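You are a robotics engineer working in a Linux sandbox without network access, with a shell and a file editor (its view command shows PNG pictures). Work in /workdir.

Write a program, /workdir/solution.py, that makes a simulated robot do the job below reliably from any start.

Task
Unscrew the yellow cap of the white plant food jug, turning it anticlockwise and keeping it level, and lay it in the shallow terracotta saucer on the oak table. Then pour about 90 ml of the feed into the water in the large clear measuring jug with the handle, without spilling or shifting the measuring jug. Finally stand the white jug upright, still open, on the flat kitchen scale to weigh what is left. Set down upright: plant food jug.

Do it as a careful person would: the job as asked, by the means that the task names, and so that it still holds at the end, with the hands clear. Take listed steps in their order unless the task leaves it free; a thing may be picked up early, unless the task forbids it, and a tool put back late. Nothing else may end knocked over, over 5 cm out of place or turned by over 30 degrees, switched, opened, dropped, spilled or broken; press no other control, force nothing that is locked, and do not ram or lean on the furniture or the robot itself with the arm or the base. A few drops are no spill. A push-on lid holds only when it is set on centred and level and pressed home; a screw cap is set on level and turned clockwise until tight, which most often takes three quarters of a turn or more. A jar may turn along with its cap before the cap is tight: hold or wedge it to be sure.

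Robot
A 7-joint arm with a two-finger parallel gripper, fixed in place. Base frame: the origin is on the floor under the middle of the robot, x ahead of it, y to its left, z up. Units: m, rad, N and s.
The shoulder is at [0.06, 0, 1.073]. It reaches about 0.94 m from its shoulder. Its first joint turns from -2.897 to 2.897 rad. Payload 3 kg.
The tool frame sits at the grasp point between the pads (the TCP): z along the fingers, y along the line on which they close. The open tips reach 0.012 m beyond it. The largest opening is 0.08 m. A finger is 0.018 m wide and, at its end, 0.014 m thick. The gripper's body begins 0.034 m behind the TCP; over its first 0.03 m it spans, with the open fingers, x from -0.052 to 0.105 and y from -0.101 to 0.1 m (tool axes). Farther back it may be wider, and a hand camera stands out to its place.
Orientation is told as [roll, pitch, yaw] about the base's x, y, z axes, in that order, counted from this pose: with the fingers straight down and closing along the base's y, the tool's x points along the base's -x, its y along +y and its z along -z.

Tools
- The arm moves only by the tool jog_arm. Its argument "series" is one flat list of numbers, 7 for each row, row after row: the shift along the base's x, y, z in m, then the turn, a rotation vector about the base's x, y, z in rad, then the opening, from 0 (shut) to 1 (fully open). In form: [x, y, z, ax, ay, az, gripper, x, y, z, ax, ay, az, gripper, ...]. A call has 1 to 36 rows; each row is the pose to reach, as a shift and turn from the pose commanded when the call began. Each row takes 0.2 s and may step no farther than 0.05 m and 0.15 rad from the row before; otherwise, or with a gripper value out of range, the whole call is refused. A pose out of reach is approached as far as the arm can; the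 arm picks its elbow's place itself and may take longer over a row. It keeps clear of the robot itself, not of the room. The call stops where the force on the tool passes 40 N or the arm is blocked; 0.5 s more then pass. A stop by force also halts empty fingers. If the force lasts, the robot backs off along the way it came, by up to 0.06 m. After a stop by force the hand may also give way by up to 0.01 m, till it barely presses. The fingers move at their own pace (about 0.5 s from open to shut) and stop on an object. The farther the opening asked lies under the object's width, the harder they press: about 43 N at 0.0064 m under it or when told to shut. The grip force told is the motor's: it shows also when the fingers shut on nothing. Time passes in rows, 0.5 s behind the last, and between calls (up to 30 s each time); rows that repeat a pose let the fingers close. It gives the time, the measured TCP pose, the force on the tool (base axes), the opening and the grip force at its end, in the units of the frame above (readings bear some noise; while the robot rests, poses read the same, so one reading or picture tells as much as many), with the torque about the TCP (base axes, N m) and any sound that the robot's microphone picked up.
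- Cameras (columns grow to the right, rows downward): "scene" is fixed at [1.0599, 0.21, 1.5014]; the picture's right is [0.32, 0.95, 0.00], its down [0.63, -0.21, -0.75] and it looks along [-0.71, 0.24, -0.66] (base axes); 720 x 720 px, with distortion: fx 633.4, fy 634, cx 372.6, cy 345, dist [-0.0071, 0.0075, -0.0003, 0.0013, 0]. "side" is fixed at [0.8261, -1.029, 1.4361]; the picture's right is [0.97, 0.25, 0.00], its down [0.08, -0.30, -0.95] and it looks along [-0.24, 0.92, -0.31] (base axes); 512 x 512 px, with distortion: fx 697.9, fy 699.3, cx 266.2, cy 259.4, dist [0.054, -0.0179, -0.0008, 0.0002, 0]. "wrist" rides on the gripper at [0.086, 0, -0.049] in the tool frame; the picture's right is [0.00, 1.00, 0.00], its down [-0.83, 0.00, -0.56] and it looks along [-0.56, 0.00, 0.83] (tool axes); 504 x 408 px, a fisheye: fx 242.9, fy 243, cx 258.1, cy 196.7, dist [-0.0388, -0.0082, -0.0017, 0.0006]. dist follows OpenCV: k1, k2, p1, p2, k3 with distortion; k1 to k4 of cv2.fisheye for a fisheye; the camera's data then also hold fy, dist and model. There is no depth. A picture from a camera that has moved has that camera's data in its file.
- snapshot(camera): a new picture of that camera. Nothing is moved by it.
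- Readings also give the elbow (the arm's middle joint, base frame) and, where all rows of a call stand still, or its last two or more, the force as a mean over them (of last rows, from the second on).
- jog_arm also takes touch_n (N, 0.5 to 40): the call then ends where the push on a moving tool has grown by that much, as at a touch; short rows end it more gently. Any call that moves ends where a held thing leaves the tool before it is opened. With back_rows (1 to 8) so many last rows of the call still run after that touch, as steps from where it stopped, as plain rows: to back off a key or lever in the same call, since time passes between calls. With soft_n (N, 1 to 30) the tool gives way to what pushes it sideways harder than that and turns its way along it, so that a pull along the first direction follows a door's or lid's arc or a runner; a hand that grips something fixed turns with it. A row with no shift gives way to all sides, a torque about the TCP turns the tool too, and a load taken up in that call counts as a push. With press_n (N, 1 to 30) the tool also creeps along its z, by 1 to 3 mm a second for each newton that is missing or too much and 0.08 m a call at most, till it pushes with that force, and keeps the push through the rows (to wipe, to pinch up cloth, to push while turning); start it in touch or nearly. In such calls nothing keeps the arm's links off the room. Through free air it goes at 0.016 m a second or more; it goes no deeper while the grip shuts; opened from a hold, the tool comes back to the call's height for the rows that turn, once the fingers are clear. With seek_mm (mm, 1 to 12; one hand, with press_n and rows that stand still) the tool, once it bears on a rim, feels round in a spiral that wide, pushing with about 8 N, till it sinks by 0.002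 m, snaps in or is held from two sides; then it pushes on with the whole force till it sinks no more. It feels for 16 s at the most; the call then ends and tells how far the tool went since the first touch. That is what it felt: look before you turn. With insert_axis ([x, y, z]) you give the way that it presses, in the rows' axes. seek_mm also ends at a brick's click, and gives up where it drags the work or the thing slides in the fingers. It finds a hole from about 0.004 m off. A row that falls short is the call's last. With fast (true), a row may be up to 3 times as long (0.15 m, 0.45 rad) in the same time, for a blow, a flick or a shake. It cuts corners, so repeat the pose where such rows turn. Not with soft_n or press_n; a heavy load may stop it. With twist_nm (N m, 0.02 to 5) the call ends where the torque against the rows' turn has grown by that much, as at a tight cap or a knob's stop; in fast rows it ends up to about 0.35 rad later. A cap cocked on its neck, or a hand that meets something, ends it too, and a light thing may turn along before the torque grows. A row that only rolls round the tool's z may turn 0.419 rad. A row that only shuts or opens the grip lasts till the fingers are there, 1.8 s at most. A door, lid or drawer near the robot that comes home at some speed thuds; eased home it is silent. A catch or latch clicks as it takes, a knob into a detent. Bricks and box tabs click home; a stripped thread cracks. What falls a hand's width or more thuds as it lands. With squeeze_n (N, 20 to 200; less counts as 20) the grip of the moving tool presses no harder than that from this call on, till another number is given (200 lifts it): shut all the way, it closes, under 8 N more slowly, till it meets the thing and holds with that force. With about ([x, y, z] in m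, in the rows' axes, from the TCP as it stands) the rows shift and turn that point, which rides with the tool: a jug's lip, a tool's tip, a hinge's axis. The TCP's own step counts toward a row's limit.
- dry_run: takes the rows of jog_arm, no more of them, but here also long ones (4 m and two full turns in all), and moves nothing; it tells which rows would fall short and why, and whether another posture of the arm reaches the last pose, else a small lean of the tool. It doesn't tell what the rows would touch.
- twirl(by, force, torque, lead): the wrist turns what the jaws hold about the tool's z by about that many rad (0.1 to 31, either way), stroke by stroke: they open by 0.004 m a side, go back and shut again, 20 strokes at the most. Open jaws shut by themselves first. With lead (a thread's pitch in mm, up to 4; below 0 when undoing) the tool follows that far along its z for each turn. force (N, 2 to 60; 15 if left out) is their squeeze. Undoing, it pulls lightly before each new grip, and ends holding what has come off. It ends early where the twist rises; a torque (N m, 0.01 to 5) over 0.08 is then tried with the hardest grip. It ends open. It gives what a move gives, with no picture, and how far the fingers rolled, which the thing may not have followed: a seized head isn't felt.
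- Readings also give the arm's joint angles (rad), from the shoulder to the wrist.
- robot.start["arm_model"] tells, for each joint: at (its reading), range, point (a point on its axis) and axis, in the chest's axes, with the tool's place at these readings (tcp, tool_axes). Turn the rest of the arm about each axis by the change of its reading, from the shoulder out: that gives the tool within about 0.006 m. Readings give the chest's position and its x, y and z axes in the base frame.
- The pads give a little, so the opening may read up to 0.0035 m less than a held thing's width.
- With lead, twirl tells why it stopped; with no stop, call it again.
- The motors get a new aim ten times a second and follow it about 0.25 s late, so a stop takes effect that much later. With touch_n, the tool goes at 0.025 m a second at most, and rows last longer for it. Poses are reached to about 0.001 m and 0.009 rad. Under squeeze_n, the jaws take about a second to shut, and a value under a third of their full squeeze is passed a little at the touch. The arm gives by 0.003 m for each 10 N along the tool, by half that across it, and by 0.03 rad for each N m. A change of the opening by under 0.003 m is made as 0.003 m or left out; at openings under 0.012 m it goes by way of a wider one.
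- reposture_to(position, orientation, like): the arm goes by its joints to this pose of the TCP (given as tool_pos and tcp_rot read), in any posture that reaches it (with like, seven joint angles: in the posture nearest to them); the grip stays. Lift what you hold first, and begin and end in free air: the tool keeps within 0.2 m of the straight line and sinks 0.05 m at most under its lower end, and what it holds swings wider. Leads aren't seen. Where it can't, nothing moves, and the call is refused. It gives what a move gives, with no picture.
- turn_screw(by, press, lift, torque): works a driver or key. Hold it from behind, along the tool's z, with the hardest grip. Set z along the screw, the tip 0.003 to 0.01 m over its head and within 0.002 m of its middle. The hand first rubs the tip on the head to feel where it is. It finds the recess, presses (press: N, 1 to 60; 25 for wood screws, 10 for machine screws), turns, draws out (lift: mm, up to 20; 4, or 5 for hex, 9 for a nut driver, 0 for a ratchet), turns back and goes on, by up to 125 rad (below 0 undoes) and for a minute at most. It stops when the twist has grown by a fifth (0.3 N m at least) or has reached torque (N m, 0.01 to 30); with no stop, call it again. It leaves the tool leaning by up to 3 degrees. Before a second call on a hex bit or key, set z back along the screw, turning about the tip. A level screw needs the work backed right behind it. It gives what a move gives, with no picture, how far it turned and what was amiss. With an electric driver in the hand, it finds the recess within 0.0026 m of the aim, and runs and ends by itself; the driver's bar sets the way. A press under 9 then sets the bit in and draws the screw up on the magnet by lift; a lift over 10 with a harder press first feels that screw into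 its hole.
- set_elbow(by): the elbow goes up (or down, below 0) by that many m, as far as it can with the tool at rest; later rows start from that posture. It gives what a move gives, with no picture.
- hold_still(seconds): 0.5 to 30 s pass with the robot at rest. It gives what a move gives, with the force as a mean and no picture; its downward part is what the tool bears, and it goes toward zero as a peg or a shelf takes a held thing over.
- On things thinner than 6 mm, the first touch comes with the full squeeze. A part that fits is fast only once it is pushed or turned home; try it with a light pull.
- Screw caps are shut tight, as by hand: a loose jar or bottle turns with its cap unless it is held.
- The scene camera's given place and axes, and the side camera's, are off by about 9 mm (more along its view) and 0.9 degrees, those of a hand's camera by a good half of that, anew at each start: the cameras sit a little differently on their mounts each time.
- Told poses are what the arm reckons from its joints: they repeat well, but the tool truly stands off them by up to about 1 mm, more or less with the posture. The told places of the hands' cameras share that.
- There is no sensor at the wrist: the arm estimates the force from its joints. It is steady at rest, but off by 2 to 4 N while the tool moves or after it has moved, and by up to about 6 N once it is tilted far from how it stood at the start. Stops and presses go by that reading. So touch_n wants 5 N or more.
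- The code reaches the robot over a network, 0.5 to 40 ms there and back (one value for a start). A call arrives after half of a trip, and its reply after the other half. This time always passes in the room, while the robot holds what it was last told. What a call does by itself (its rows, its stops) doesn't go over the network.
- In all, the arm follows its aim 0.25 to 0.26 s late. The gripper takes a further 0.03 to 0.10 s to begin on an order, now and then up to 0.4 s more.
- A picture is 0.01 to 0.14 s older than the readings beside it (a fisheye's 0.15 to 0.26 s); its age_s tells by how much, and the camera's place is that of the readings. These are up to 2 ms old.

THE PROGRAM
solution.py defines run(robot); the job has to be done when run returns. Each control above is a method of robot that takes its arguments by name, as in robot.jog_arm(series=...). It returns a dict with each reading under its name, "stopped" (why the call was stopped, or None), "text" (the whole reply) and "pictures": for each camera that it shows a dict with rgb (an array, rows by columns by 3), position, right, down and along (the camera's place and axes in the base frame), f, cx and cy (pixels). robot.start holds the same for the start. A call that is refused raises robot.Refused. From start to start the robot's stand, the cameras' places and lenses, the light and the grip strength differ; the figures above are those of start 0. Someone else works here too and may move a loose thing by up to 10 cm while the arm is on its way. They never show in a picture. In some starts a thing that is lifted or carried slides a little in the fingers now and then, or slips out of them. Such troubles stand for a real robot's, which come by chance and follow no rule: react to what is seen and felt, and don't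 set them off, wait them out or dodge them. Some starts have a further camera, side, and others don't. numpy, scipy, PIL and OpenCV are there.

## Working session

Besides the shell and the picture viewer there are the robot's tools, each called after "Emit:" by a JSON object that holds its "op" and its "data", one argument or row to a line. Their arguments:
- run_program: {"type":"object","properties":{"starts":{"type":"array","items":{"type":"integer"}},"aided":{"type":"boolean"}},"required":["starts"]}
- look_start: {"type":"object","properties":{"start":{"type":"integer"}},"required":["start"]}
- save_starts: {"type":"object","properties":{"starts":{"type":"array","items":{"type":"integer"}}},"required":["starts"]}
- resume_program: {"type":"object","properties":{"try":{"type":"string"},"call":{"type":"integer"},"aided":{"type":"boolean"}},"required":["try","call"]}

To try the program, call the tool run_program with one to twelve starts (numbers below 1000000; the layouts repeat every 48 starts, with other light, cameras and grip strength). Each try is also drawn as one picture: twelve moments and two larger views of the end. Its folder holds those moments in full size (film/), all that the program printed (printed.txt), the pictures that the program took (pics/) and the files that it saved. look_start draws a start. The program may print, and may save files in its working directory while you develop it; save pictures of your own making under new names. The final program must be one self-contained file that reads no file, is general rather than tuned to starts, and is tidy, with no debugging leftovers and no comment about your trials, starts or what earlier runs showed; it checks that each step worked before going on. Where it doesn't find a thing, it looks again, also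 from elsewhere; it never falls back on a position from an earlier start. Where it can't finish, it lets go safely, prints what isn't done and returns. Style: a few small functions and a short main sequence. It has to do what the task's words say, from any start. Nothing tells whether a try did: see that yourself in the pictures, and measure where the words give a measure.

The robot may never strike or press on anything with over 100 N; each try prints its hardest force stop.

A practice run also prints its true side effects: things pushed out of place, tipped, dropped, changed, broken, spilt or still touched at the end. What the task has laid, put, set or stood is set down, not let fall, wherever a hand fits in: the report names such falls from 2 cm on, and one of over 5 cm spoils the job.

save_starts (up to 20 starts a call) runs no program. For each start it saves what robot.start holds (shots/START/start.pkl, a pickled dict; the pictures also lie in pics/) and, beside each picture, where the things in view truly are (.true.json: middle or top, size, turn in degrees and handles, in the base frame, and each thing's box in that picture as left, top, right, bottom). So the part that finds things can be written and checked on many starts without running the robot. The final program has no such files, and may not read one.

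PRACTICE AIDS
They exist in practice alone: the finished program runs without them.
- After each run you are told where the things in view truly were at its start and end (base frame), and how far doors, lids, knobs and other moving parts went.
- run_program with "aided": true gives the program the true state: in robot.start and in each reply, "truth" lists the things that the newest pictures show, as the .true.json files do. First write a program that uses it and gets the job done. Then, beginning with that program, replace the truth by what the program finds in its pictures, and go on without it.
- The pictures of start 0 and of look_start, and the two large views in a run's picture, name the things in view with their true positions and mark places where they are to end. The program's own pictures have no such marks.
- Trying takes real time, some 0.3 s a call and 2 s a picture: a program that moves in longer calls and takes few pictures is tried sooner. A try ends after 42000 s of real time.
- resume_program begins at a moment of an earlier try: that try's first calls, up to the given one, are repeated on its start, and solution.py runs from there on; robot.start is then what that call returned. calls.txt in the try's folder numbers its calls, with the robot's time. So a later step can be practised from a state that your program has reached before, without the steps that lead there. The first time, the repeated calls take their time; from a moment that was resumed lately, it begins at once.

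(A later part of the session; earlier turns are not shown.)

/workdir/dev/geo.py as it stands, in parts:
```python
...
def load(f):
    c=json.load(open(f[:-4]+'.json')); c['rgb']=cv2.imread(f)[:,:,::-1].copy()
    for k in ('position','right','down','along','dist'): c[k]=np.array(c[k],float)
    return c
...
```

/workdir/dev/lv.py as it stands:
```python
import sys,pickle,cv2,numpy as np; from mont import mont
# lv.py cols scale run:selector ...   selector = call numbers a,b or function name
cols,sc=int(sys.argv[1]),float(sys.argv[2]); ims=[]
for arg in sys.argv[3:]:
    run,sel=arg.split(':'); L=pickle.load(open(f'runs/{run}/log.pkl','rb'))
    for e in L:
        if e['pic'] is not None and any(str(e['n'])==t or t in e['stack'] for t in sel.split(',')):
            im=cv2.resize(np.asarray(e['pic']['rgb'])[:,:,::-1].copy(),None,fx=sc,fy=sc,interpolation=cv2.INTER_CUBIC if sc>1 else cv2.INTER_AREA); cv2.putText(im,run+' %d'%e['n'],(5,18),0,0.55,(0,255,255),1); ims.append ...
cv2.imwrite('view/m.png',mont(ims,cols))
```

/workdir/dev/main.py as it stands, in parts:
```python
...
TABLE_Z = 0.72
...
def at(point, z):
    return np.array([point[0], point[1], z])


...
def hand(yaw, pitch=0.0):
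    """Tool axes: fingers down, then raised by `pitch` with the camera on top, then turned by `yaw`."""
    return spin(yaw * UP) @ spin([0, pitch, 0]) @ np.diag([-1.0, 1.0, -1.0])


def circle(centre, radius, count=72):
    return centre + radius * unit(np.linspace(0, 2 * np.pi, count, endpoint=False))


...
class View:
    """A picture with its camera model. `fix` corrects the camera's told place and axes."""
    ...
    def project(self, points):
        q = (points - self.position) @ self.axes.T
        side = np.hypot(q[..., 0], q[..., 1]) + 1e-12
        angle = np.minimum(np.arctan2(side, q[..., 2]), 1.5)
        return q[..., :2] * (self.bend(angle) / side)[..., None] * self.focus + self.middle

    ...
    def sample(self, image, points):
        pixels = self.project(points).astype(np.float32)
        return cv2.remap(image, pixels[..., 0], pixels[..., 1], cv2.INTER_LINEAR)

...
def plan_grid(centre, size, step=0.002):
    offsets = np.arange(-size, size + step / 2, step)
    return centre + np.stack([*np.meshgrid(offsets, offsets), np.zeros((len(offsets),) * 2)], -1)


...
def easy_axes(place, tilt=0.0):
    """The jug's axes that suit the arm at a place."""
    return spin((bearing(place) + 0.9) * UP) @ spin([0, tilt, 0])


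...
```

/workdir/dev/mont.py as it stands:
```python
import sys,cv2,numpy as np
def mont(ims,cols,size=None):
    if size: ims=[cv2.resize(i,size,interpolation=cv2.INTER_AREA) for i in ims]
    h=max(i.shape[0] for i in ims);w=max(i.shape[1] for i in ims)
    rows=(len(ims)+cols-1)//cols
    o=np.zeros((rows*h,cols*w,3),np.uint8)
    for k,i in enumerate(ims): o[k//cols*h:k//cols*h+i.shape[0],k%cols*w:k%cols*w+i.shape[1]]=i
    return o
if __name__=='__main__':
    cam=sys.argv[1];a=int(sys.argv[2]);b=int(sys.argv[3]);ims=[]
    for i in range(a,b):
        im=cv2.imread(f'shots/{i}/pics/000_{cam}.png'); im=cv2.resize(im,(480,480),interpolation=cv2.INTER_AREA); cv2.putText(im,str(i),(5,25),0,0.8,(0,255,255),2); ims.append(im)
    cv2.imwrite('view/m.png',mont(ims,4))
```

Emit:
{"op": "run_program", "data": {
  "starts": [12,13,14,15,17,18],
  "aided": true
}}

```text
start 12: the program ran to its end; ended at 322 s after 204 calls; force stops 0; side effects: spilled 7 ml or g; something was spilt; picture: runs/038_start12/film.png
truly, at the start (base frame, m): plant food jug middle [0.459, 0.531, 0.845], turned -45.0 degrees; measuring jug middle [0.234, 0.743, 0.792], turned 85.0 degrees; kitchen scale pan top [0.663, 0.381, 0.738], turned -45.0 degrees; lid middle [0.459, 0.531, 0.931], turned -45.0 degrees
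truly, at the end (base frame, m): plant food jug middle [0.663, 0.382, 0.831], turned -96.0 degrees; measuring jug middle [0.234, 0.743, 0.792], turned 85.0 degrees; kitchen scale pan top [0.663, 0.381, 0.738], turned -45.0 degrees; kitchen scale tare button middle [0.629, 0.268, 0.739], slid to -0.0 (shut 0.0, open 0.002); kitchen scale middle [0.65, 0.368, 0.729], turned -45.0 degrees; right work glove middle [0.476, 0.546, 0.744], turned -38.0 degrees
truly, parts that move: kitchen scale tare button slides from 0 (shut) to 2 (open) mm: -0 at the start, -0 to -0 on the way, -0 at the end
Done.

start 13: the program ran to its end; ended at 331 s after 221 calls; force stops 0; side effects: spilled 7 ml or g; something was spilt; picture: runs/038_start13/film.png
truly, at the start (base frame, m): plant food jug middle [0.424, 0.495, 0.845], turned -45.0 degrees; measuring jug middle [0.199, 0.708, 0.792], turned 85.0 degrees; kitchen scale pan top [0.628, 0.345, 0.738], turned -45.0 degrees; lid middle [0.424, 0.496, 0.931], turned -45.0 degrees
truly, at the end (base frame, m): plant food jug middle [0.624, 0.344, 0.831], turned -97.0 degrees; measuring jug middle [0.199, 0.708, 0.792], turned 85.0 degrees; kitchen scale pan top [0.628, 0.346, 0.738], turned -45.0 degrees; kitchen scale tare button middle [0.593, 0.233, 0.739], slid to -0.0 (shut 0.0, open 0.002); kitchen scale middle [0.615, 0.333, 0.729], turned -45.0 degrees; right work glove middle [0.441, 0.511, 0.744], turned -38.0 degrees
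truly, parts that move: kitchen scale tare button slides from 0 (shut) to 2 (open) mm: -0 at the start, -0 to -0 on the way, -0 at the end; small spray bottle trigger turns from 0 (shut) to 20 (open) degrees: -0 at the start, -0 to -0 on the way, -0 at the end
Done.

start 14: the program ran to its end; ended at 346 s after 226 calls; force stops 1, the hardest at 44 N; side effects: spilled 7 ml or g; something was spilt; picture: runs/038_start14/film.png
truly, at the start (base frame, m): plant food jug middle [0.353, 0.566, 0.845], turned -45.0 degrees; measuring jug middle [0.128, 0.778, 0.792], turned 85.0 degrees; kitchen scale pan top [0.557, 0.416, 0.738], turned -45.0 degrees
truly, at the end (base frame, m): plant food jug middle [0.553, 0.415, 0.831], turned -89.0 degrees; measuring jug middle [0.128, 0.778, 0.792], turned 85.0 degrees; kitchen scale pan top [0.557, 0.416, 0.738], turned -45.0 degrees; kitchen scale tare button middle [0.522, 0.304, 0.739], slid to -0.0 (shut 0.0, open 0.002); kitchen scale middle [0.544, 0.403, 0.729], turned -45.0 degrees
truly, parts that move: kitchen scale tare button slides from 0 (shut) to 2 (open) mm: -0 at the start, -0 to -0 on the way, -0 at the end
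61 stop in ['rest_cap', 'release_cap', 'wipe_off_cap', 'shift', 'follow'] stopped in row 5: the force on the tool passed its limit at 
Done.

start 15: the program ran to its end; ended at 344 s after 220 calls; force stops 0; side effects: spilled 9 ml or g; something was spilt; picture: runs/038_start15/film.png
truly, at the start (base frame, m): plant food jug middle [0.424, 0.566, 0.845], turned -45.0 degrees; measuring jug middle [0.199, 0.778, 0.792], turned 85.0 degrees; kitchen scale pan top [0.628, 0.416, 0.738], turned -45.0 degrees; lid middle [0.424, 0.566, 0.931], turned -45.0 degrees; kitchen scale tare button middle [0.593, 0.303, 0.739], slid to -0.0 (shut 0.0, open 0.002)
truly, at the end (base frame, m): plant food jug middle [0.626, 0.417, 0.831], turned -92.0 degrees; measuring jug middle [0.199, 0.778, 0.792], turned 85.0 degrees; kitchen scale pan top [0.628, 0.416, 0.738], turned -45.0 degrees; kitchen scale tare button middle [0.593, 0.303, 0.739], slid to -0.0 (shut 0.0, open 0.002); kitchen scale middle [0.615, 0.403, 0.729], turned -45.0 degrees; right work glove middle [0.441, 0.582, 0.744], turned -38.0 degrees
truly, parts that move: kitchen scale tare button slides from 0 (shut) to 2 (open) mm: -0 at the start, -0 to -0 on the way, -0 at the end
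95 stop in ['lay_cap_in_saucer', 'pick_up_cap', 'shift', 'follow'] stopped in row 6: the held thing left the tool; the commande
107 stop in ['lay_cap_in_saucer', 'pick_up_cap', 'shift', 'follow'] stopped in row 8: the force on the tool changed by as much a
Done.

start 17: the program ran to its end; ended at 322 s after 201 calls; force stops 0; side effects: spilled 8 ml or g; something was spilt; picture: runs/038_start17/film.png
truly, at the start (base frame, m): plant food jug middle [0.389, 0.531, 0.845], turned -45.0 degrees; measuring jug middle [0.164, 0.743, 0.792], turned 85.0 degrees; kitchen scale pan top [0.592, 0.381, 0.738], turned -45.0 degrees
truly, at the end (base frame, m): plant food jug middle [0.592, 0.378, 0.831], turned -93.0 degrees; measuring jug middle [0.164, 0.743, 0.792], turned 85.0 degrees; kitchen scale pan top [0.592, 0.381, 0.738], turned -45.0 degrees; kitchen scale tare button middle [0.558, 0.268, 0.739], slid to -0.0 (shut 0.0, open 0.002); kitchen scale middle [0.58, 0.368, 0.729], turned -45.0 degrees; right work glove middle [0.405, 0.547, 0.744], turned -38.0 degrees
truly, parts that move: kitchen scale tare button slides from 0 (shut) to 2 (open) mm: -0 at the start, -0 to -0 on the way, -0 at the end
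Done.

start 18: the program ran to its end; ended at 324 s after 205 calls; force stops 0; side effects: spilled 7 ml or g; something was spilt; picture: runs/038_start18/film.png
truly, at the start (base frame, m): plant food jug middle [0.46, 0.531, 0.845], turned -45.0 degrees; measuring jug middle [0.235, 0.743, 0.792], turned 85.0 degrees; kitchen scale pan top [0.663, 0.38, 0.738], turned -45.0 degrees; lid middle [0.46, 0.531, 0.931], turned -45.0 degrees; kitchen scale tare button middle [0.629, 0.268, 0.739], slid to -0.0 (shut 0.0, open 0.002)
truly, at the end (base frame, m): plant food jug middle [0.664, 0.379, 0.831], turned -96.0 degrees; measuring jug middle [0.235, 0.743, 0.792], turned 85.0 degrees; kitchen scale pan top [0.663, 0.38, 0.738], turned -45.0 degrees; kitchen scale tare button middle [0.629, 0.268, 0.739], slid to -0.0 (shut 0.0, open 0.002); kitchen scale middle [0.651, 0.368, 0.729], turned -45.0 degrees; right work glove middle [0.475, 0.546, 0.744], turned -36.0 degrees
truly, parts that move: kitchen scale tare button slides from 0 (shut) to 2 (open) mm: -0 at the start, -0 to -0 on the way, -0 at the end
Done.
```

```bash
cd /workdir; export PYTHONPATH=$PYTHONPATH:dev; cat > dev/lp.py <<'E'
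import sys,pickle,numpy as np
from main import *
np.set_printoptions(precision=2,suppress=True,linewidth=220)
for run in sys.argv[1:]:
    L=pickle.load(open(f'runs/{run}/log.pkl','rb')); print(run,'total real',round(sum(e['real'] for e in L)))
    i0=next(i for i,e in enumerate(L) if 'pour' in e['stack'])
    for i,e in enumerate(L[i0:],i0):
        if e['call']=='snapshot': continue
        if 'pour' not in e['stack'] and e['real']<15: continue
        r=e['r']; nx=L[min(i+1,len(L)-1)]; j=nx['truth'].get('plant food jug',{}); ax=Rotation.from_euler('xyz',r['tcp_rot']).as_matrix()@hand(0)
        print(' ',e['n'],e['call'][:4],'/'.join(e['stack'][2:-1])[-24:],'t%.1f'%r['t'],'hand %.0f'%(90-np.degrees(np.arccos(-ax[2,2]))),'tilt',j.get('tilt'),'F',np.array(r.get('mean force',r['ft_force'])),'T',np.array(r['wrist_torque']),'w%.1f'%(r['opening']*1e3),'real %.0f'%e['real'])
E
python dev/lp.py 038_start12 038_start15 038_start17 | cut -c1-150;  python dev/lv.py 3 1.3 038_start{12,13,14,15,17,18}:stand_on_scale
```

```text
038_start12 total real 3178
  148 jog_ pour/go/travel t267.9 hand -2 tilt 1 F [ -1.03   0.37 -17.28] T [-0.44  0.32 -0.26] w7.2 real 4
  149 jog_ pour/go/travel t275.6 hand -10 tilt 0 F [  0.3  -1.3 -16.7] T [-0.64 -0.21 -0.5 ] w7.2 real 14
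  150 jog_ pour/go/travel t278.1 hand -11 tilt 0 F [ -0.29   0.43 -17.23] T [-0.6  -0.16 -0.24] w7.2 real 4
  153 jog_ pour/do_pour/tilt_jug t280.4 hand 13 tilt 24 F [ -0.2  -0.8 -18.6] T [-0.27  0.04 -0.13] w7.2 real 4
  156 jog_ pour/do_pour/tilt_jug t282.4 hand 35 tilt 34 F [ -0.5  -0.8 -16.1] T [-0.22  0.06 -0.3 ] w8.1 real 248
  159 jog_ pour/do_pour/tilt_jug t283.6 hand 43 tilt 42 F [  0.   -0.5 -16.7] T [ 0.04  0.1  -0.29] w8.1 real 216
  162 jog_ pour/do_pour/tilt_jug t284.7 hand 47 tilt 45 F [ -1.3   1.2 -16.6] T [ 0.12  0.23 -0.36] w8.1 real 206
  165 jog_ pour/do_pour/tilt_jug t285.7 hand 51 tilt 50 F [ -0.1   0.2 -16.2] T [0.05 0.22 0.04] w8.1 real 215
  168 jog_ pour/do_pour/tilt_jug t286.8 hand 55 tilt 53 F [  0.   -0.7 -15.4] T [ 0.18  0.21 -0.19] w8.1 real 210
  171 hold pour t287.9 hand 55 tilt 53 F [ -0.72  -0.66 -15.39] T [ 0.21  0.19 -0.25] w8.1 real 204
  174 hold pour t289.1 hand 55 tilt 53 F [ -0.87  -0.62 -15.31] T [ 0.2   0.19 -0.25] w8.1 real 144
  177 jog_ pour/do_pour/tilt_jug t290.6 hand 35 tilt 34 F [  0.3  -0.6 -15.4] T [-0.11  0.19 -0.07] w8.1 real 213
  180 jog_ pour/do_pour/tilt_jug t292.9 hand -12 tilt 1 F [  0.4  -0.5 -14. ] T [-0.87 -0.26 -0.32] w8.1 real 319
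  184 jog_ pour/go/travel t295.2 hand -11 tilt 1 F [ -0.9   0.3 -17.6] T [-0.62 -0.01 -0.42] w8.1 real 91
  185 jog_ pour/go/travel t296.8 hand -11 tilt 0 F [ -0.67  -0.69 -16.18] T [-0.74  0.   -0.48] w8.1 real 48
  186 jog_ cale/stand_jug/go/travel t299.0 hand -11 tilt 0 F [ -0.6   0.3 -14.6] T [-0.65  0.06 -0.48] w8.1 real 69
  187 jog_ cale/stand_jug/go/travel t301.2 hand -11 tilt 0 F [ -1.1   0.2 -16.5] T [-0.7   0.17 -0.33] w8.1 real 81
  188 jog_ cale/stand_jug/go/travel t303.1 hand -11 tilt 0 F [ -1.17  -0.36 -15.59] T [-0.81  0.12 -0.39] w8.1 real 43
  189 jog_ cale/stand_jug/go/travel t305.1 hand -11 tilt 1 F [ -0.62   0.66 -15.76] T [-0.8   0.25 -0.39] w8.1 real 45
  190 jog_ le/stand_jug/lower/shift t305.9 hand -11 tilt 0 F [ -1.7  -0.4 -15.3] T [-0.87  0.24 -0.52] w8.1 real 20
  191 jog_ le/stand_jug/lower/shift t306.7 hand -11 tilt 0 F [ -1.3   0.5 -16.8] T [-0.69  0.25 -0.37] w8.1 real 18
  192 jog_ le/stand_jug/lower/shift t307.4 hand -11 tilt 0 F [ -1.8   0.1 -15.6] T [-0.79  0.32 -0.48] w8.1 real 16
  193 jog_ le/stand_jug/lower/shift t308.2 hand -11 tilt 0 F [ -0.5  -0.1 -11.9] T [-0.83  0.15 -0.35] w8.1 real 15
  196 jog_ stand_on_scale/stand_jug t311.2 hand -3 tilt 0 F [-1.4 -1.   1.6] T [-0.15  0.17 -0.45] w7.2 real 24
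038_start15 total real 3740
  164 jog_ pour/go/travel t290.0 hand -2 tilt 3 F [ -3.09   0.79 -14.28] T [-0.46  0.39 -0.19] w7.2 real 5
  165 jog_ pour/go/travel t297.7 hand -9 tilt 3 F [  0.3   1.1 -17.6] T [-0.4  -0.03  0.07] w7.2 real 14
  166 jog_ pour/go/travel t300.6 hand -11 tilt 3 F [  1.06   2.71 -18.65] T [-0.11  0.07  0.23] w7.2 real 5
  169 jog_ pour/do_pour/tilt_jug t302.8 hand 14 tilt 24 F [  0.4   2.8 -19.1] T [-0.15  0.2   0.4 ] w7.2 real 4
  172 jog_ pour/do_pour/tilt_jug t304.8 hand 36 tilt 35 F [  2.1   1.2 -17.3] T [-0.15  0.19  0.3 ] w8.1 real 285
  175 jog_ pour/do_pour/tilt_jug t306.4 hand 55 tilt 53 F [  0.6   0.9 -16.1] T [0.11 0.3  0.09] w8.4 real 333
  178 hold pour t307.5 hand 55 tilt 53 F [  1.35   1.35 -16.2 ] T [0.07 0.42 0.11] w8.4 real 246
  181 hold pour t308.6 hand 55 tilt 53 F [  1.44   1.53 -16.19] T [0.05 0.42 0.11] w8.4 real 224
  184 hold pour t309.7 hand 55 tilt 53 F [  1.43   1.54 -16.16] T [0.06 0.42 0.12] w8.4 real 197
  187 hold pour t310.8 hand 55 tilt 53 F [  1.43   1.56 -16.13] T [0.06 0.42 0.12] w8.4 real 203
  190 hold pour t311.9 hand 55 tilt 53 F [  1.43   1.54 -16.13] T [0.06 0.41 0.11] w8.4 real 200
  193 jog_ pour/do_pour/tilt_jug t313.4 hand 35 tilt 34 F [  0.7   1.7 -15.1] T [-0.15  0.24  0.2 ] w8.1 real 279
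  196 jog_ pour/do_pour/tilt_jug t315.6 hand -11 tilt 0 F [ -0.3   2.5 -14.2] T [-0.29 -0.07  0.12] w8.4 real 212
  200 jog_ pour/go/travel t317.9 hand -11 tilt 0 F [ -0.9   1.7 -16.2] T [-0.36  0.    0.06] w8.4 real 102
  201 jog_ pour/go/travel t319.5 hand -11 tilt 0 F [ -1.87   1.59 -17.49] T [-0.34  0.23 -0.1 ] w8.4 real 59
  202 jog_ cale/stand_jug/go/travel t321.6 hand -11 tilt 0 F [ -2.    2.1 -14.7] T [-0.43  0.11 -0.09] w8.4 real 73
  203 jog_ cale/stand_jug/go/travel t323.8 hand -11 tilt 1 F [ -2.8   1.8 -14.1] T [-0.54  0.29 -0.14] w8.4 real 73
  204 jog_ cale/stand_jug/go/travel t325.8 hand -11 tilt 0 F [ -3.44   0.34 -15.31] T [-0.54  0.34  0.03] w8.4 real 63
  205 jog_ cale/stand_jug/go/travel t327.7 hand -11 tilt 0 F [ -3.87   0.19 -14.58] T [-0.65  0.24  0.1 ] w8.4 real 68
  206 jog_ le/stand_jug/lower/shift t328.5 hand -11 tilt 0 F [ -3.1   1.2 -13.4] T [-0.98  0.27  0.09] w8.4 real 18
  207 jog_ le/stand_jug/lower/shift t329.2 hand -11 tilt 0 F [ -2.1   0.4 -14. ] T [-0.73  0.21  0.08] w8.4 real 25
  208 jog_ le/stand_jug/lower/shift t329.9 hand -11 tilt 0 F [ -3.4   1.  -13.9] T [-0.64  0.24 -0.09] w8.4 real 28
  209 jog_ le/stand_jug/lower/shift t330.7 hand -11 tilt 0 F [-3.3  0.1 -8.7] T [-0.75  0.11 -0.04] w8.4 real 33
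  210 jog_ le/stand_jug/lower/shift t331.5 hand -11 tilt 0 F [-4.7 -0.2 -1.5] T [-0.5   0.04  0.01] w8.4 real 28
  211 jog_ le/stand_jug/lower/shift t332.2 hand -11 tilt 0 F [-6.9 -0.3  5.7] T [-1.01  0.13 -0.19] w8.4 real 32
  212 jog_ stand_on_scale/stand_jug t333.8 hand -3 tilt 0 F [-2.7  0.1  5. ] T [-0.29  0.19 -0.11] w7.2 real 62
  213 jog_ /stand_jug/withdraw/jaws t335.0 hand -3 tilt 0 F [-3.81 -0.56  6.31] T [-0.34  0.17 -0.28] w44.1 real 41
  214 jog_ stand_jug/withdraw/shift t336.5 hand -3 tilt 0 F [-3.2  0.3  3.2] T [-0.21  0.42 -0.05] w44.1 real 45
  215 jog_ stand_jug/withdraw/shift t337.7 hand -3 tilt 0 F [-2.8  0.5  2.5] T [-0.14  0.07 -0.06] w44.1 real 30
  216 jog_ stand_jug/withdraw/shift t339.0 hand -3 tilt 0 F [-2.   0.8  2.9] T [-0.17  0.24  0.01] w44.1 real 37
  217 jog_ d_jug/withdraw/go/travel t341.2 hand 39 tilt 0 F [-1.9 -0.7  2.2] T [-0.08  0.07  0.1 ] w44.1 real 52
038_start17 total real 3528
  149 jog_ pour/go/travel t267.9 hand -1 tilt 2 F [ -1.92   2.43 -17.2 ] T [-0.93  0.32 -0.35] w7.6 real 5
  150 jog_ pour/go/travel t275.7 hand -10 tilt 1 F [ -2.    2.6 -17.1] T [-1.04 -0.21 -0.01] w7.6 real 15
  151 jog_ pour/go/travel t278.6 hand -11 tilt 1 F [ -3.28   1.85 -16.45] T [-0.93 -0.34  0.01] w7.6 real 6
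  154 jog_ pour/do_pour/tilt_jug t280.8 hand 14 tilt 24 F [ -1.9   2.5 -18.2] T [-0.64 -0.03 -0.05] w7.6 real 4
  157 jog_ pour/do_pour/tilt_jug t282.9 hand 35 tilt 34 F [ -2.4   0.6 -16.1] T [-0.52 -0.21 -0.12] w8.3 real 273
  160 jog_ pour/do_pour/tilt_jug t284.7 hand 61 tilt 59 F [ -1.9   0.6 -14.9] T [-0.08  0.01 -0.02] w8.4 real 386
  163 hold pour t285.8 hand 60 tilt 59 F [ -1.2    0.12 -15.42] T [ 0.03  0.07 -0.04] w8.4 real 255
  166 hold pour t286.9 hand 60 tilt 59 F [ -1.2    0.12 -15.31] T [ 0.03  0.08 -0.04] w8.4 real 225
  169 hold pour t288.1 hand 60 tilt 59 F [ -1.21   0.11 -15.29] T [ 0.03  0.06 -0.04] w8.4 real 209
  172 hold pour t289.2 hand 60 tilt 59 F [ -1.22   0.12 -15.25] T [ 0.01  0.09 -0.03] w8.4 real 214
  175 jog_ pour/do_pour/tilt_jug t290.7 hand 35 tilt 34 F [ -1.4   0.6 -15.4] T [-0.34 -0.08  0.02] w8.3 real 300
  178 jog_ pour/do_pour/tilt_jug t292.9 hand -12 tilt 1 F [ -4.    1.  -12.4] T [-1.03 -0.18 -0.09] w8.4 real 292
  182 jog_ pour/go/travel t295.2 hand -11 tilt 1 F [ -3.7   2.6 -13.7] T [-1.08 -0.11 -0.12] w8.4 real 80
  183 jog_ pour/go/travel t296.8 hand -11 tilt 1 F [ -2.73   2.06 -14.57] T [-1.13 -0.07 -0.14] w8.4 real 58
  184 jog_ cale/stand_jug/go/travel t298.9 hand -11 tilt 0 F [ -3.1   1.9 -14. ] T [-1.09 -0.04 -0.11] w8.4 real 68
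  185 jog_ cale/stand_jug/go/travel t301.1 hand -11 tilt 0 F [ -2.6   1.6 -14.6] T [-1.01  0.03 -0.25] w8.4 real 76
  186 jog_ cale/stand_jug/go/travel t303.3 hand -11 tilt 1 F [ -3.03   3.43 -13.91] T [-1.01  0.12 -0.29] w8.4 real 75
  187 jog_ cale/stand_jug/go/travel t305.3 hand -11 tilt 1 F [ -1.14   2.13 -13.17] T [-1.18  0.22  0.2 ] w8.4 real 53
  188 jog_ le/stand_jug/lower/shift t306.0 hand -11 tilt 1 F [ -1.    2.7 -13.5] T [-1.07  0.18  0.09] w8.4 real 16
  189 jog_ le/stand_jug/lower/shift t306.8 hand -11 tilt 1 F [ -1.8   2.6 -12.8] T [-1.04  0.18  0.  ] w8.4 real 25
  190 jog_ le/stand_jug/lower/shift t307.5 hand -11 tilt 0 F [ -1.8   1.4 -13. ] T [-1.13  0.21  0.04] w8.4 real 24
  191 jog_ le/stand_jug/lower/shift t308.3 hand -11 tilt 0 F [-3.1  1.8 -7.3] T [-1.23  0.14  0.01] w8.4 real 23
  193 jog_ stand_on_scale/stand_jug t310.6 hand -3 tilt 0 F [-2.3  1.2 -0.2] T [-0.76  0.08  0.04] w7.4 real 38
  194 jog_ /stand_jug/withdraw/jaws t311.8 hand -3 tilt 0 F [-2.24  0.69  1.32] T [-0.61  0.07 -0.28] w44.4 real 30
  195 jog_ stand_jug/withdraw/shift t313.4 hand -3 tilt 0 F [-3.3  3.   1.4] T [-0.61  0.24 -0.19] w44.4 real 51
  196 jog_ stand_jug/withdraw/shift t314.6 hand -3 tilt 0 F [-1.4  1.  -0.2] T [-0.54  0.16 -0.27] w44.4 real 36
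  197 jog_ stand_jug/withdraw/shift t316.0 hand -3 tilt 0 F [-1.5  2.   0.4] T [-0.54  0.22 -0.15] w44.4 real 39
  198 jog_ d_jug/withdraw/go/travel t318.2 hand 39 tilt 0 F [-1.3  0.1  0.9] T [-0.29 -0.08 -0.16] w44.4 real 32
```

View /workdir/view/m.png

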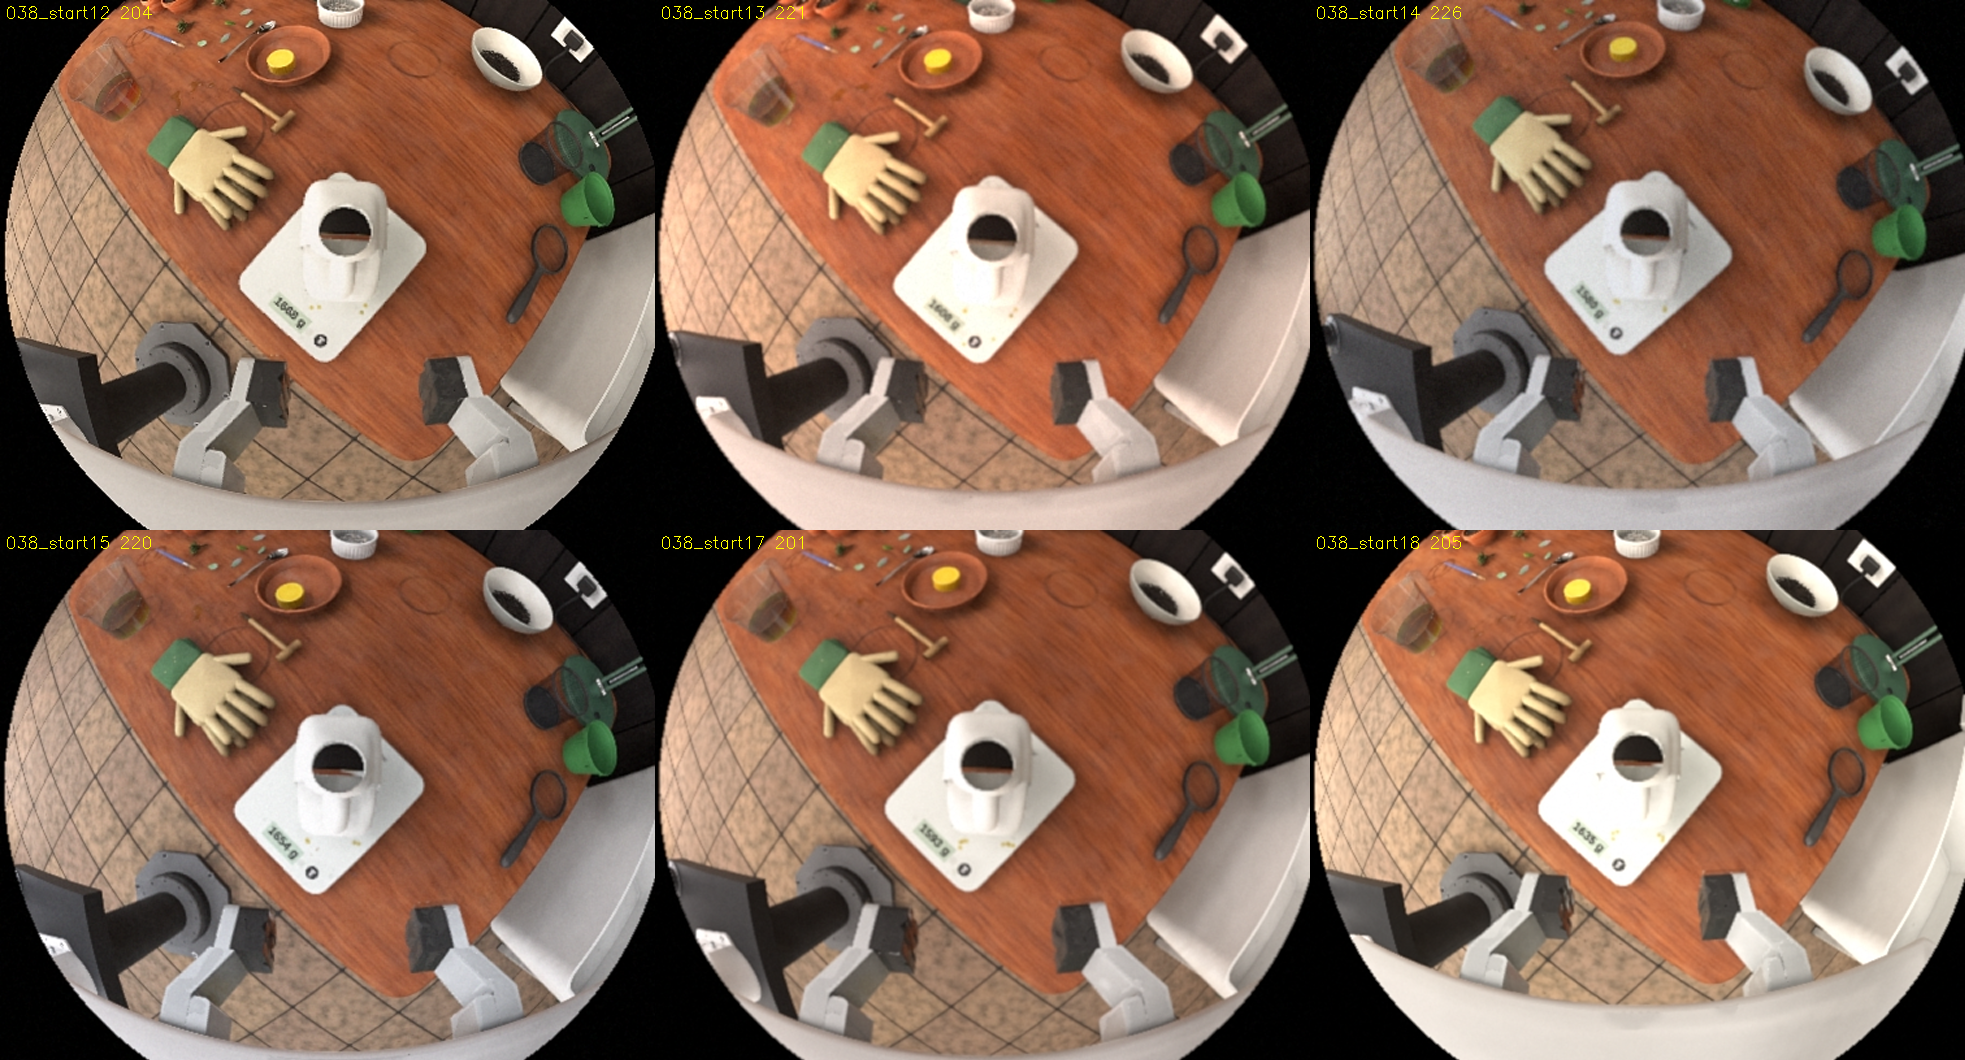

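```bash
cd /workdir; export PYTHONPATH=$PYTHONPATH:dev; cat > dev/pv.py <<'E'
import sys,pickle,cv2,numpy as np; from mont import mont
from main import *
# pv.py cols size halfwidth(m) z run:cam[:calls] ...  crops round the beaker
cols,size,half,z=int(sys.argv[1]),int(sys.argv[2]),float(sys.argv[3]),float(sys.argv[4]); ims=[]
for arg in sys.argv[5:]:
    run,cam,*sel=arg.split(':'); L=pickle.load(open(f'runs/{run}/log.pkl','rb')); k=0
    for e in L:
        if e['cam']==cam and 'pour' in e['stack']:
            k+=1
            if sel and str(k) not in sel[0].split(','): continue
            v=View(e['pic']); b=at(e['beaker'],z); c=v.project(b); s=v.focus[0]*half/np.linalg.norm(b-v.position)
            M=np.array([[size/2/s,0,size/2-c[0]*size/2/s],[0,size/2/s,size/2-c[1]*size/2/s]])
            im=cv2.warpAffine(np.asarray(e['pic']['rgb'])[:,:,::-1].copy(),M,(size,size),flags=cv2.INTER_CUBIC)
            cv2.putText(im,'%s #%d t%.1f tilt%s'%(run[9:],k,e['r']['t'],e['truth'].get('plant food jug',{}).get('tilt')),(5,16),0,0.5,(0,255,255),1); ims.append(im)
cv2.imwrite('view/m.png',mont(ims,cols))
E
python dev/pv.py 5 390 0.21 0.89 038_start12:scene 038_start12:side
```

```text
(no output)
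```

View /workdir/view/m.png

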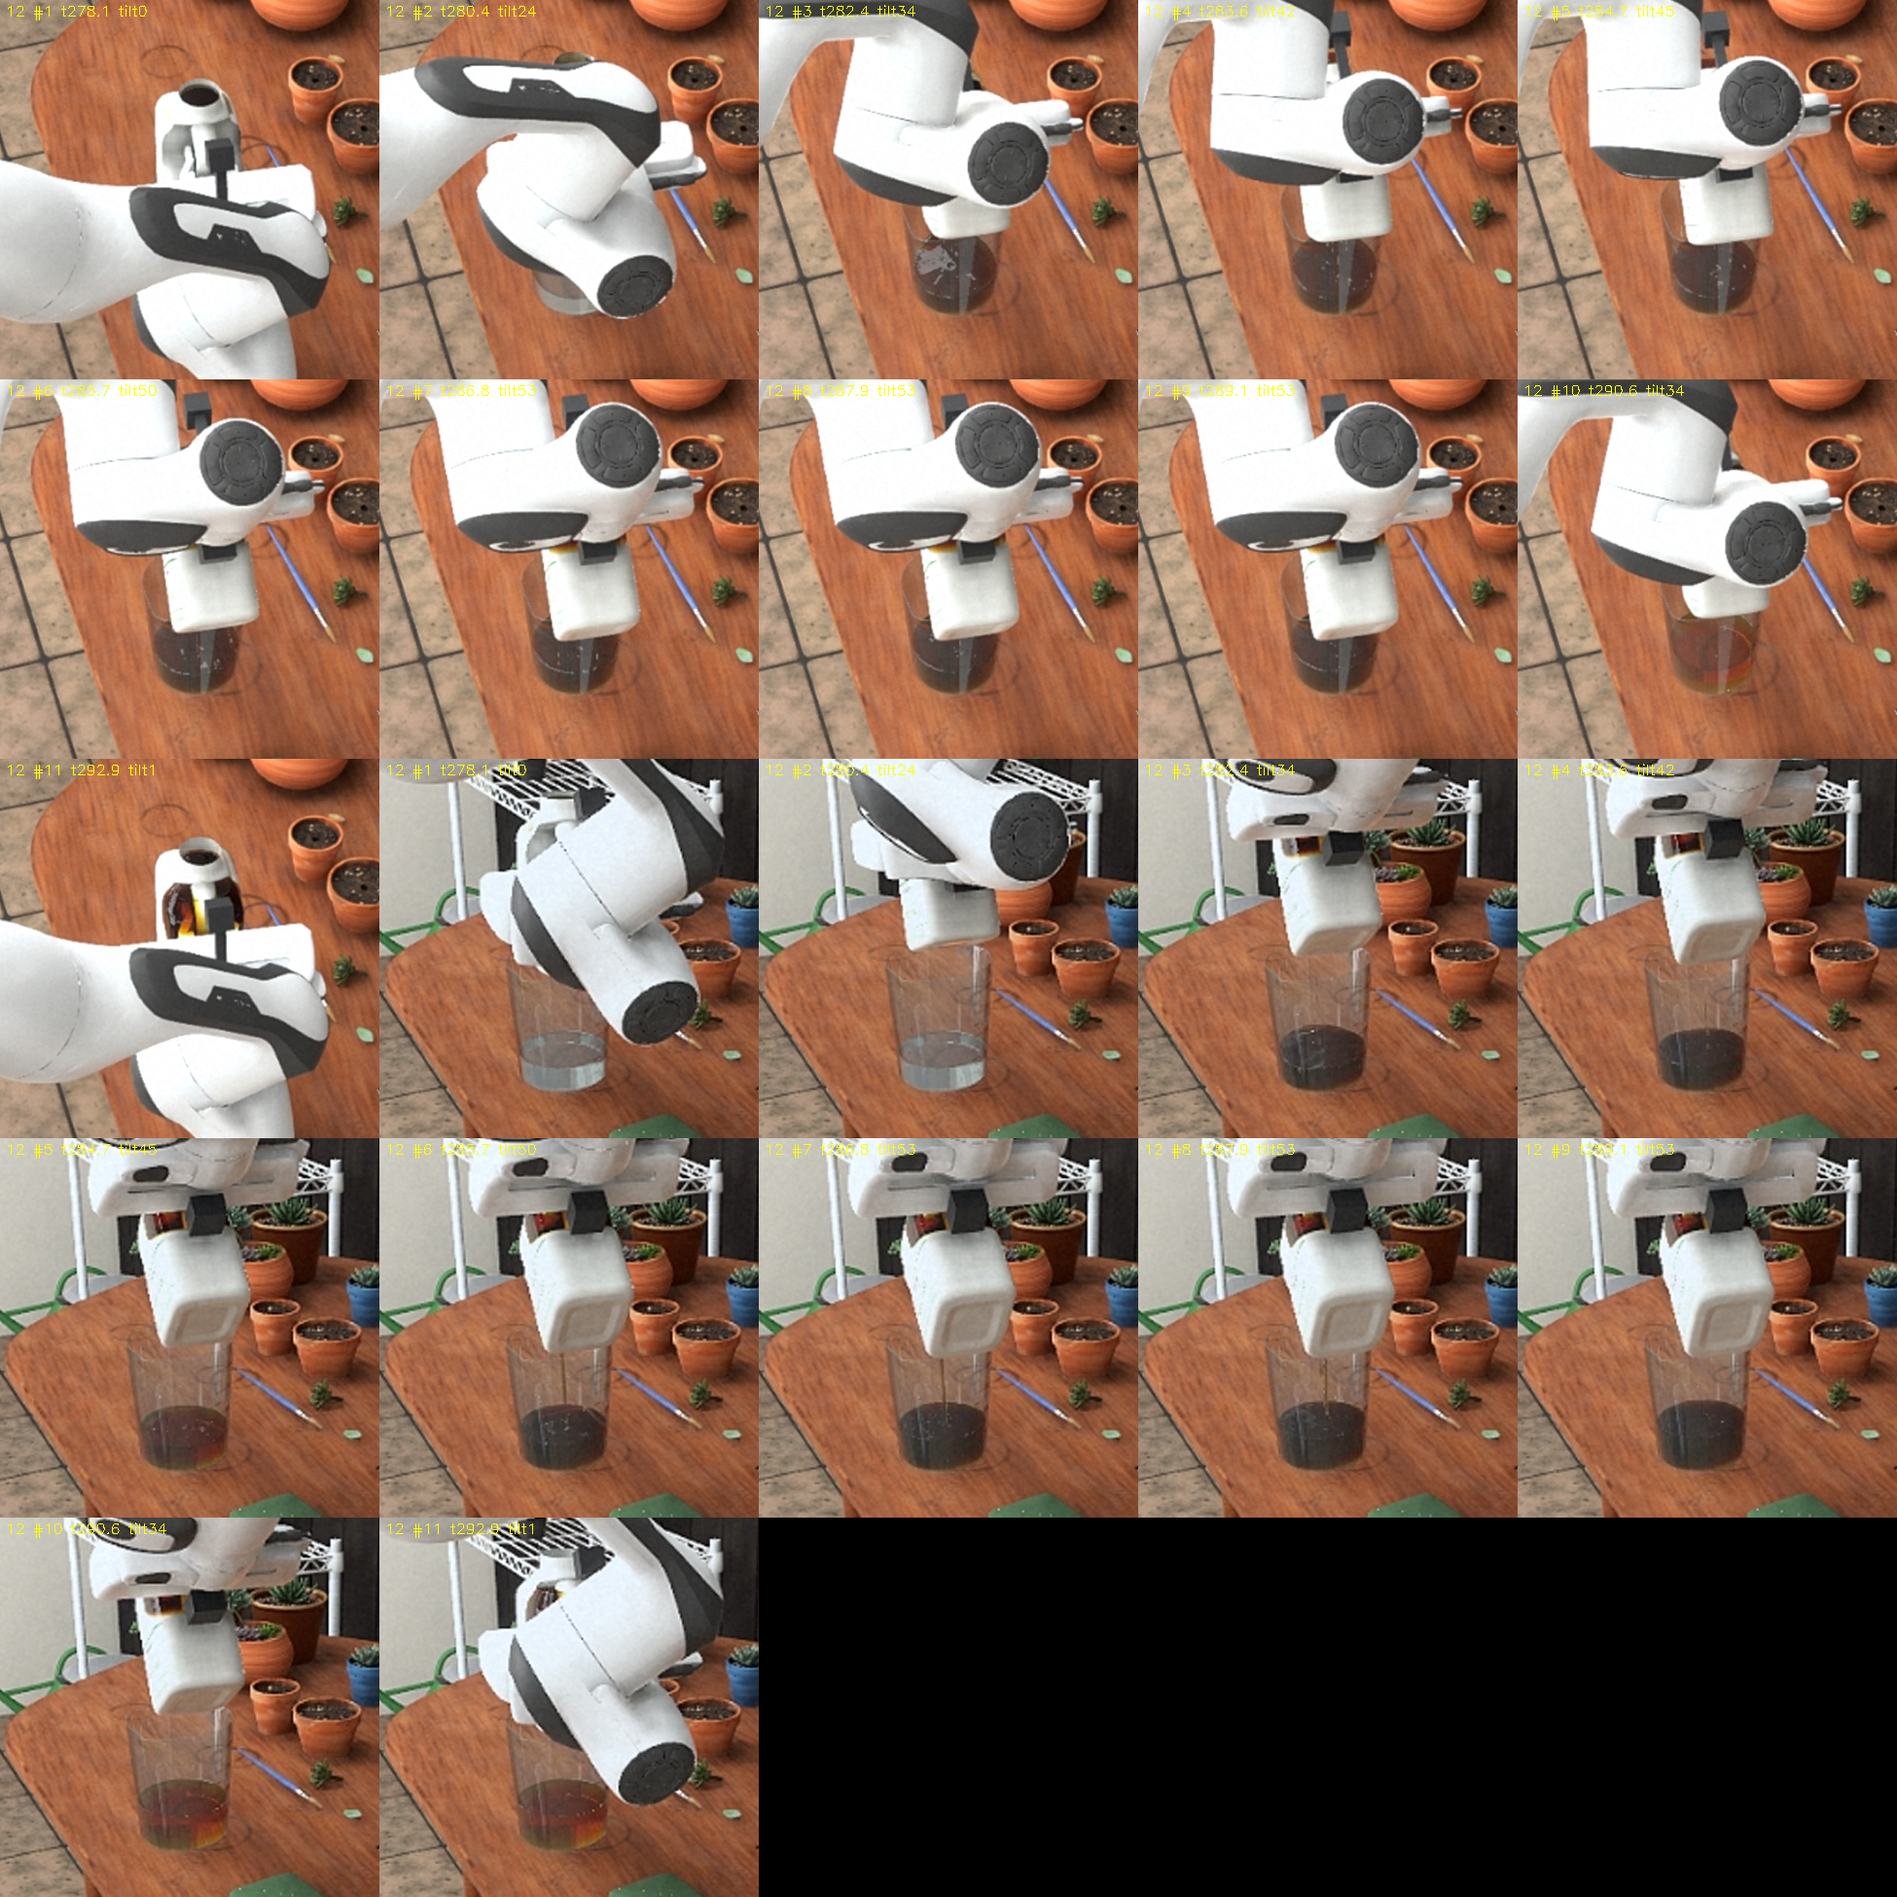

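```bash
cd /workdir; export PYTHONPATH=$PYTHONPATH:dev; ls runs/038_start12 runs/038_start12/film; python - <<'E'
import pickle,cv2,numpy as np
from mont import mont
ims=[]
for r in (12,15):
    L=pickle.load(open(f'runs/038_start{r}/log.pkl','rb'))
    W=[e for e in L if e['cam']=='wrist']
    im=np.asarray(W[-1]['pic']['rgb'])[:,:,::-1]
    ims.append(cv2.resize(im[10:170,40:240],None,fx=4,fy=4,interpolation=cv2.INTER_CUBIC))
    ims.append(cv2.resize(im[190:350,150:350],None,fx=4,fy=4,interpolation=cv2.INTER_CUBIC))
    ims.append(cv2.resize(np.asarray(W[-2]['pic']['rgb'])[:,:,::-1].copy(),(800,640),interpolation=cv2.INTER_CUBIC))
cv2.imwrite('view/m.png',cv2.resize(mont(ims,3),None,fx=0.8,fy=0.8))
E
```

```text
runs/038_start12:
calls.txt
film
film.png
log.pkl
pics
printed.txt
slow.txt
solution.py

runs/038_start12/film:
00_0s.png
01_29s.png
02_65s.png
03_90s.png
04_119s.png
05_151s.png
06_186s.png
07_231s.png
08_278s.png
09_285s.png
10_289s.png
11_322s.png
```

View /workdir/view/m.png

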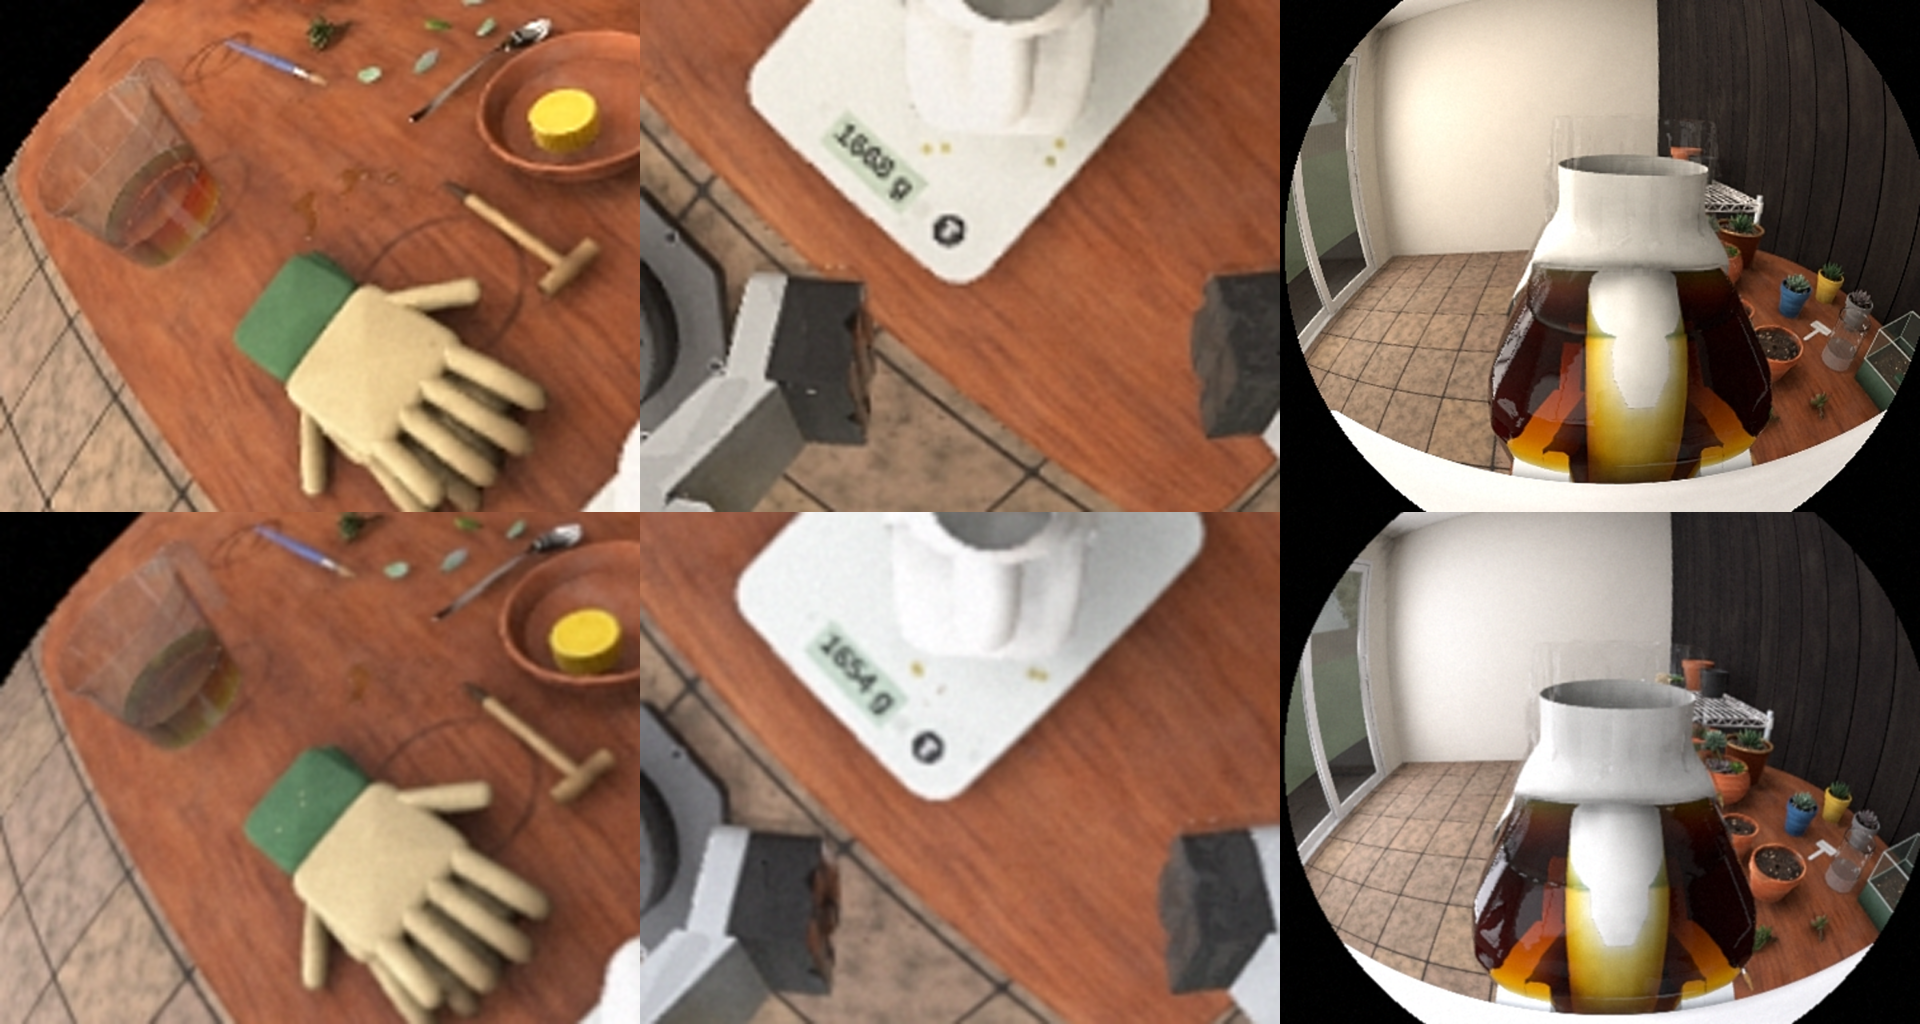

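```bash
cd /workdir; export PYTHONPATH=$PYTHONPATH:dev; cat > dev/plan.py <<'E'
import sys,pickle,cv2,numpy as np; from mont import mont
from main import *
ims=[]
for run in sys.argv[1:]:
    L=pickle.load(open(f'runs/{run}/log.pkl','rb')); e=[e for e in L if e['cam']=='wrist'][-1]; b=next(x['beaker'] for x in L if x['beaker'] is not None and 'pour' in x['stack'])
    v=View(e['pic'],e['fix'] if e['fix'] is not None else np.zeros(6)); ax=easy_axes(b)
    g=plan_grid(np.zeros(3),0.16,0.0005)*[1,-1,1]+[-0.12,0,0]
    im=v.sample(v.rgb,at(b,TABLE_Z)+g@ax.T); m=cv2.GaussianBlur(im,(0,0),30); im=np.clip(128+(im-m)*4,0,255).astype(np.uint8)[:,:,::-1].copy()
    for d in (0,-0.05,-0.1,-0.15,-0.2): cv2.circle(im,(int((d+0.12+0.16)/0.0005),320),3,(0,255,255),-1)
    cv2.putText(im,run,(5,16),0,0.5,(0,255,255),1); ims.append(im)
cv2.imwrite('view/m.png',mont(ims,3))
E
python dev/plan.py 038_start{12,13,14,15,17,18}
```

```text
(no output)
```

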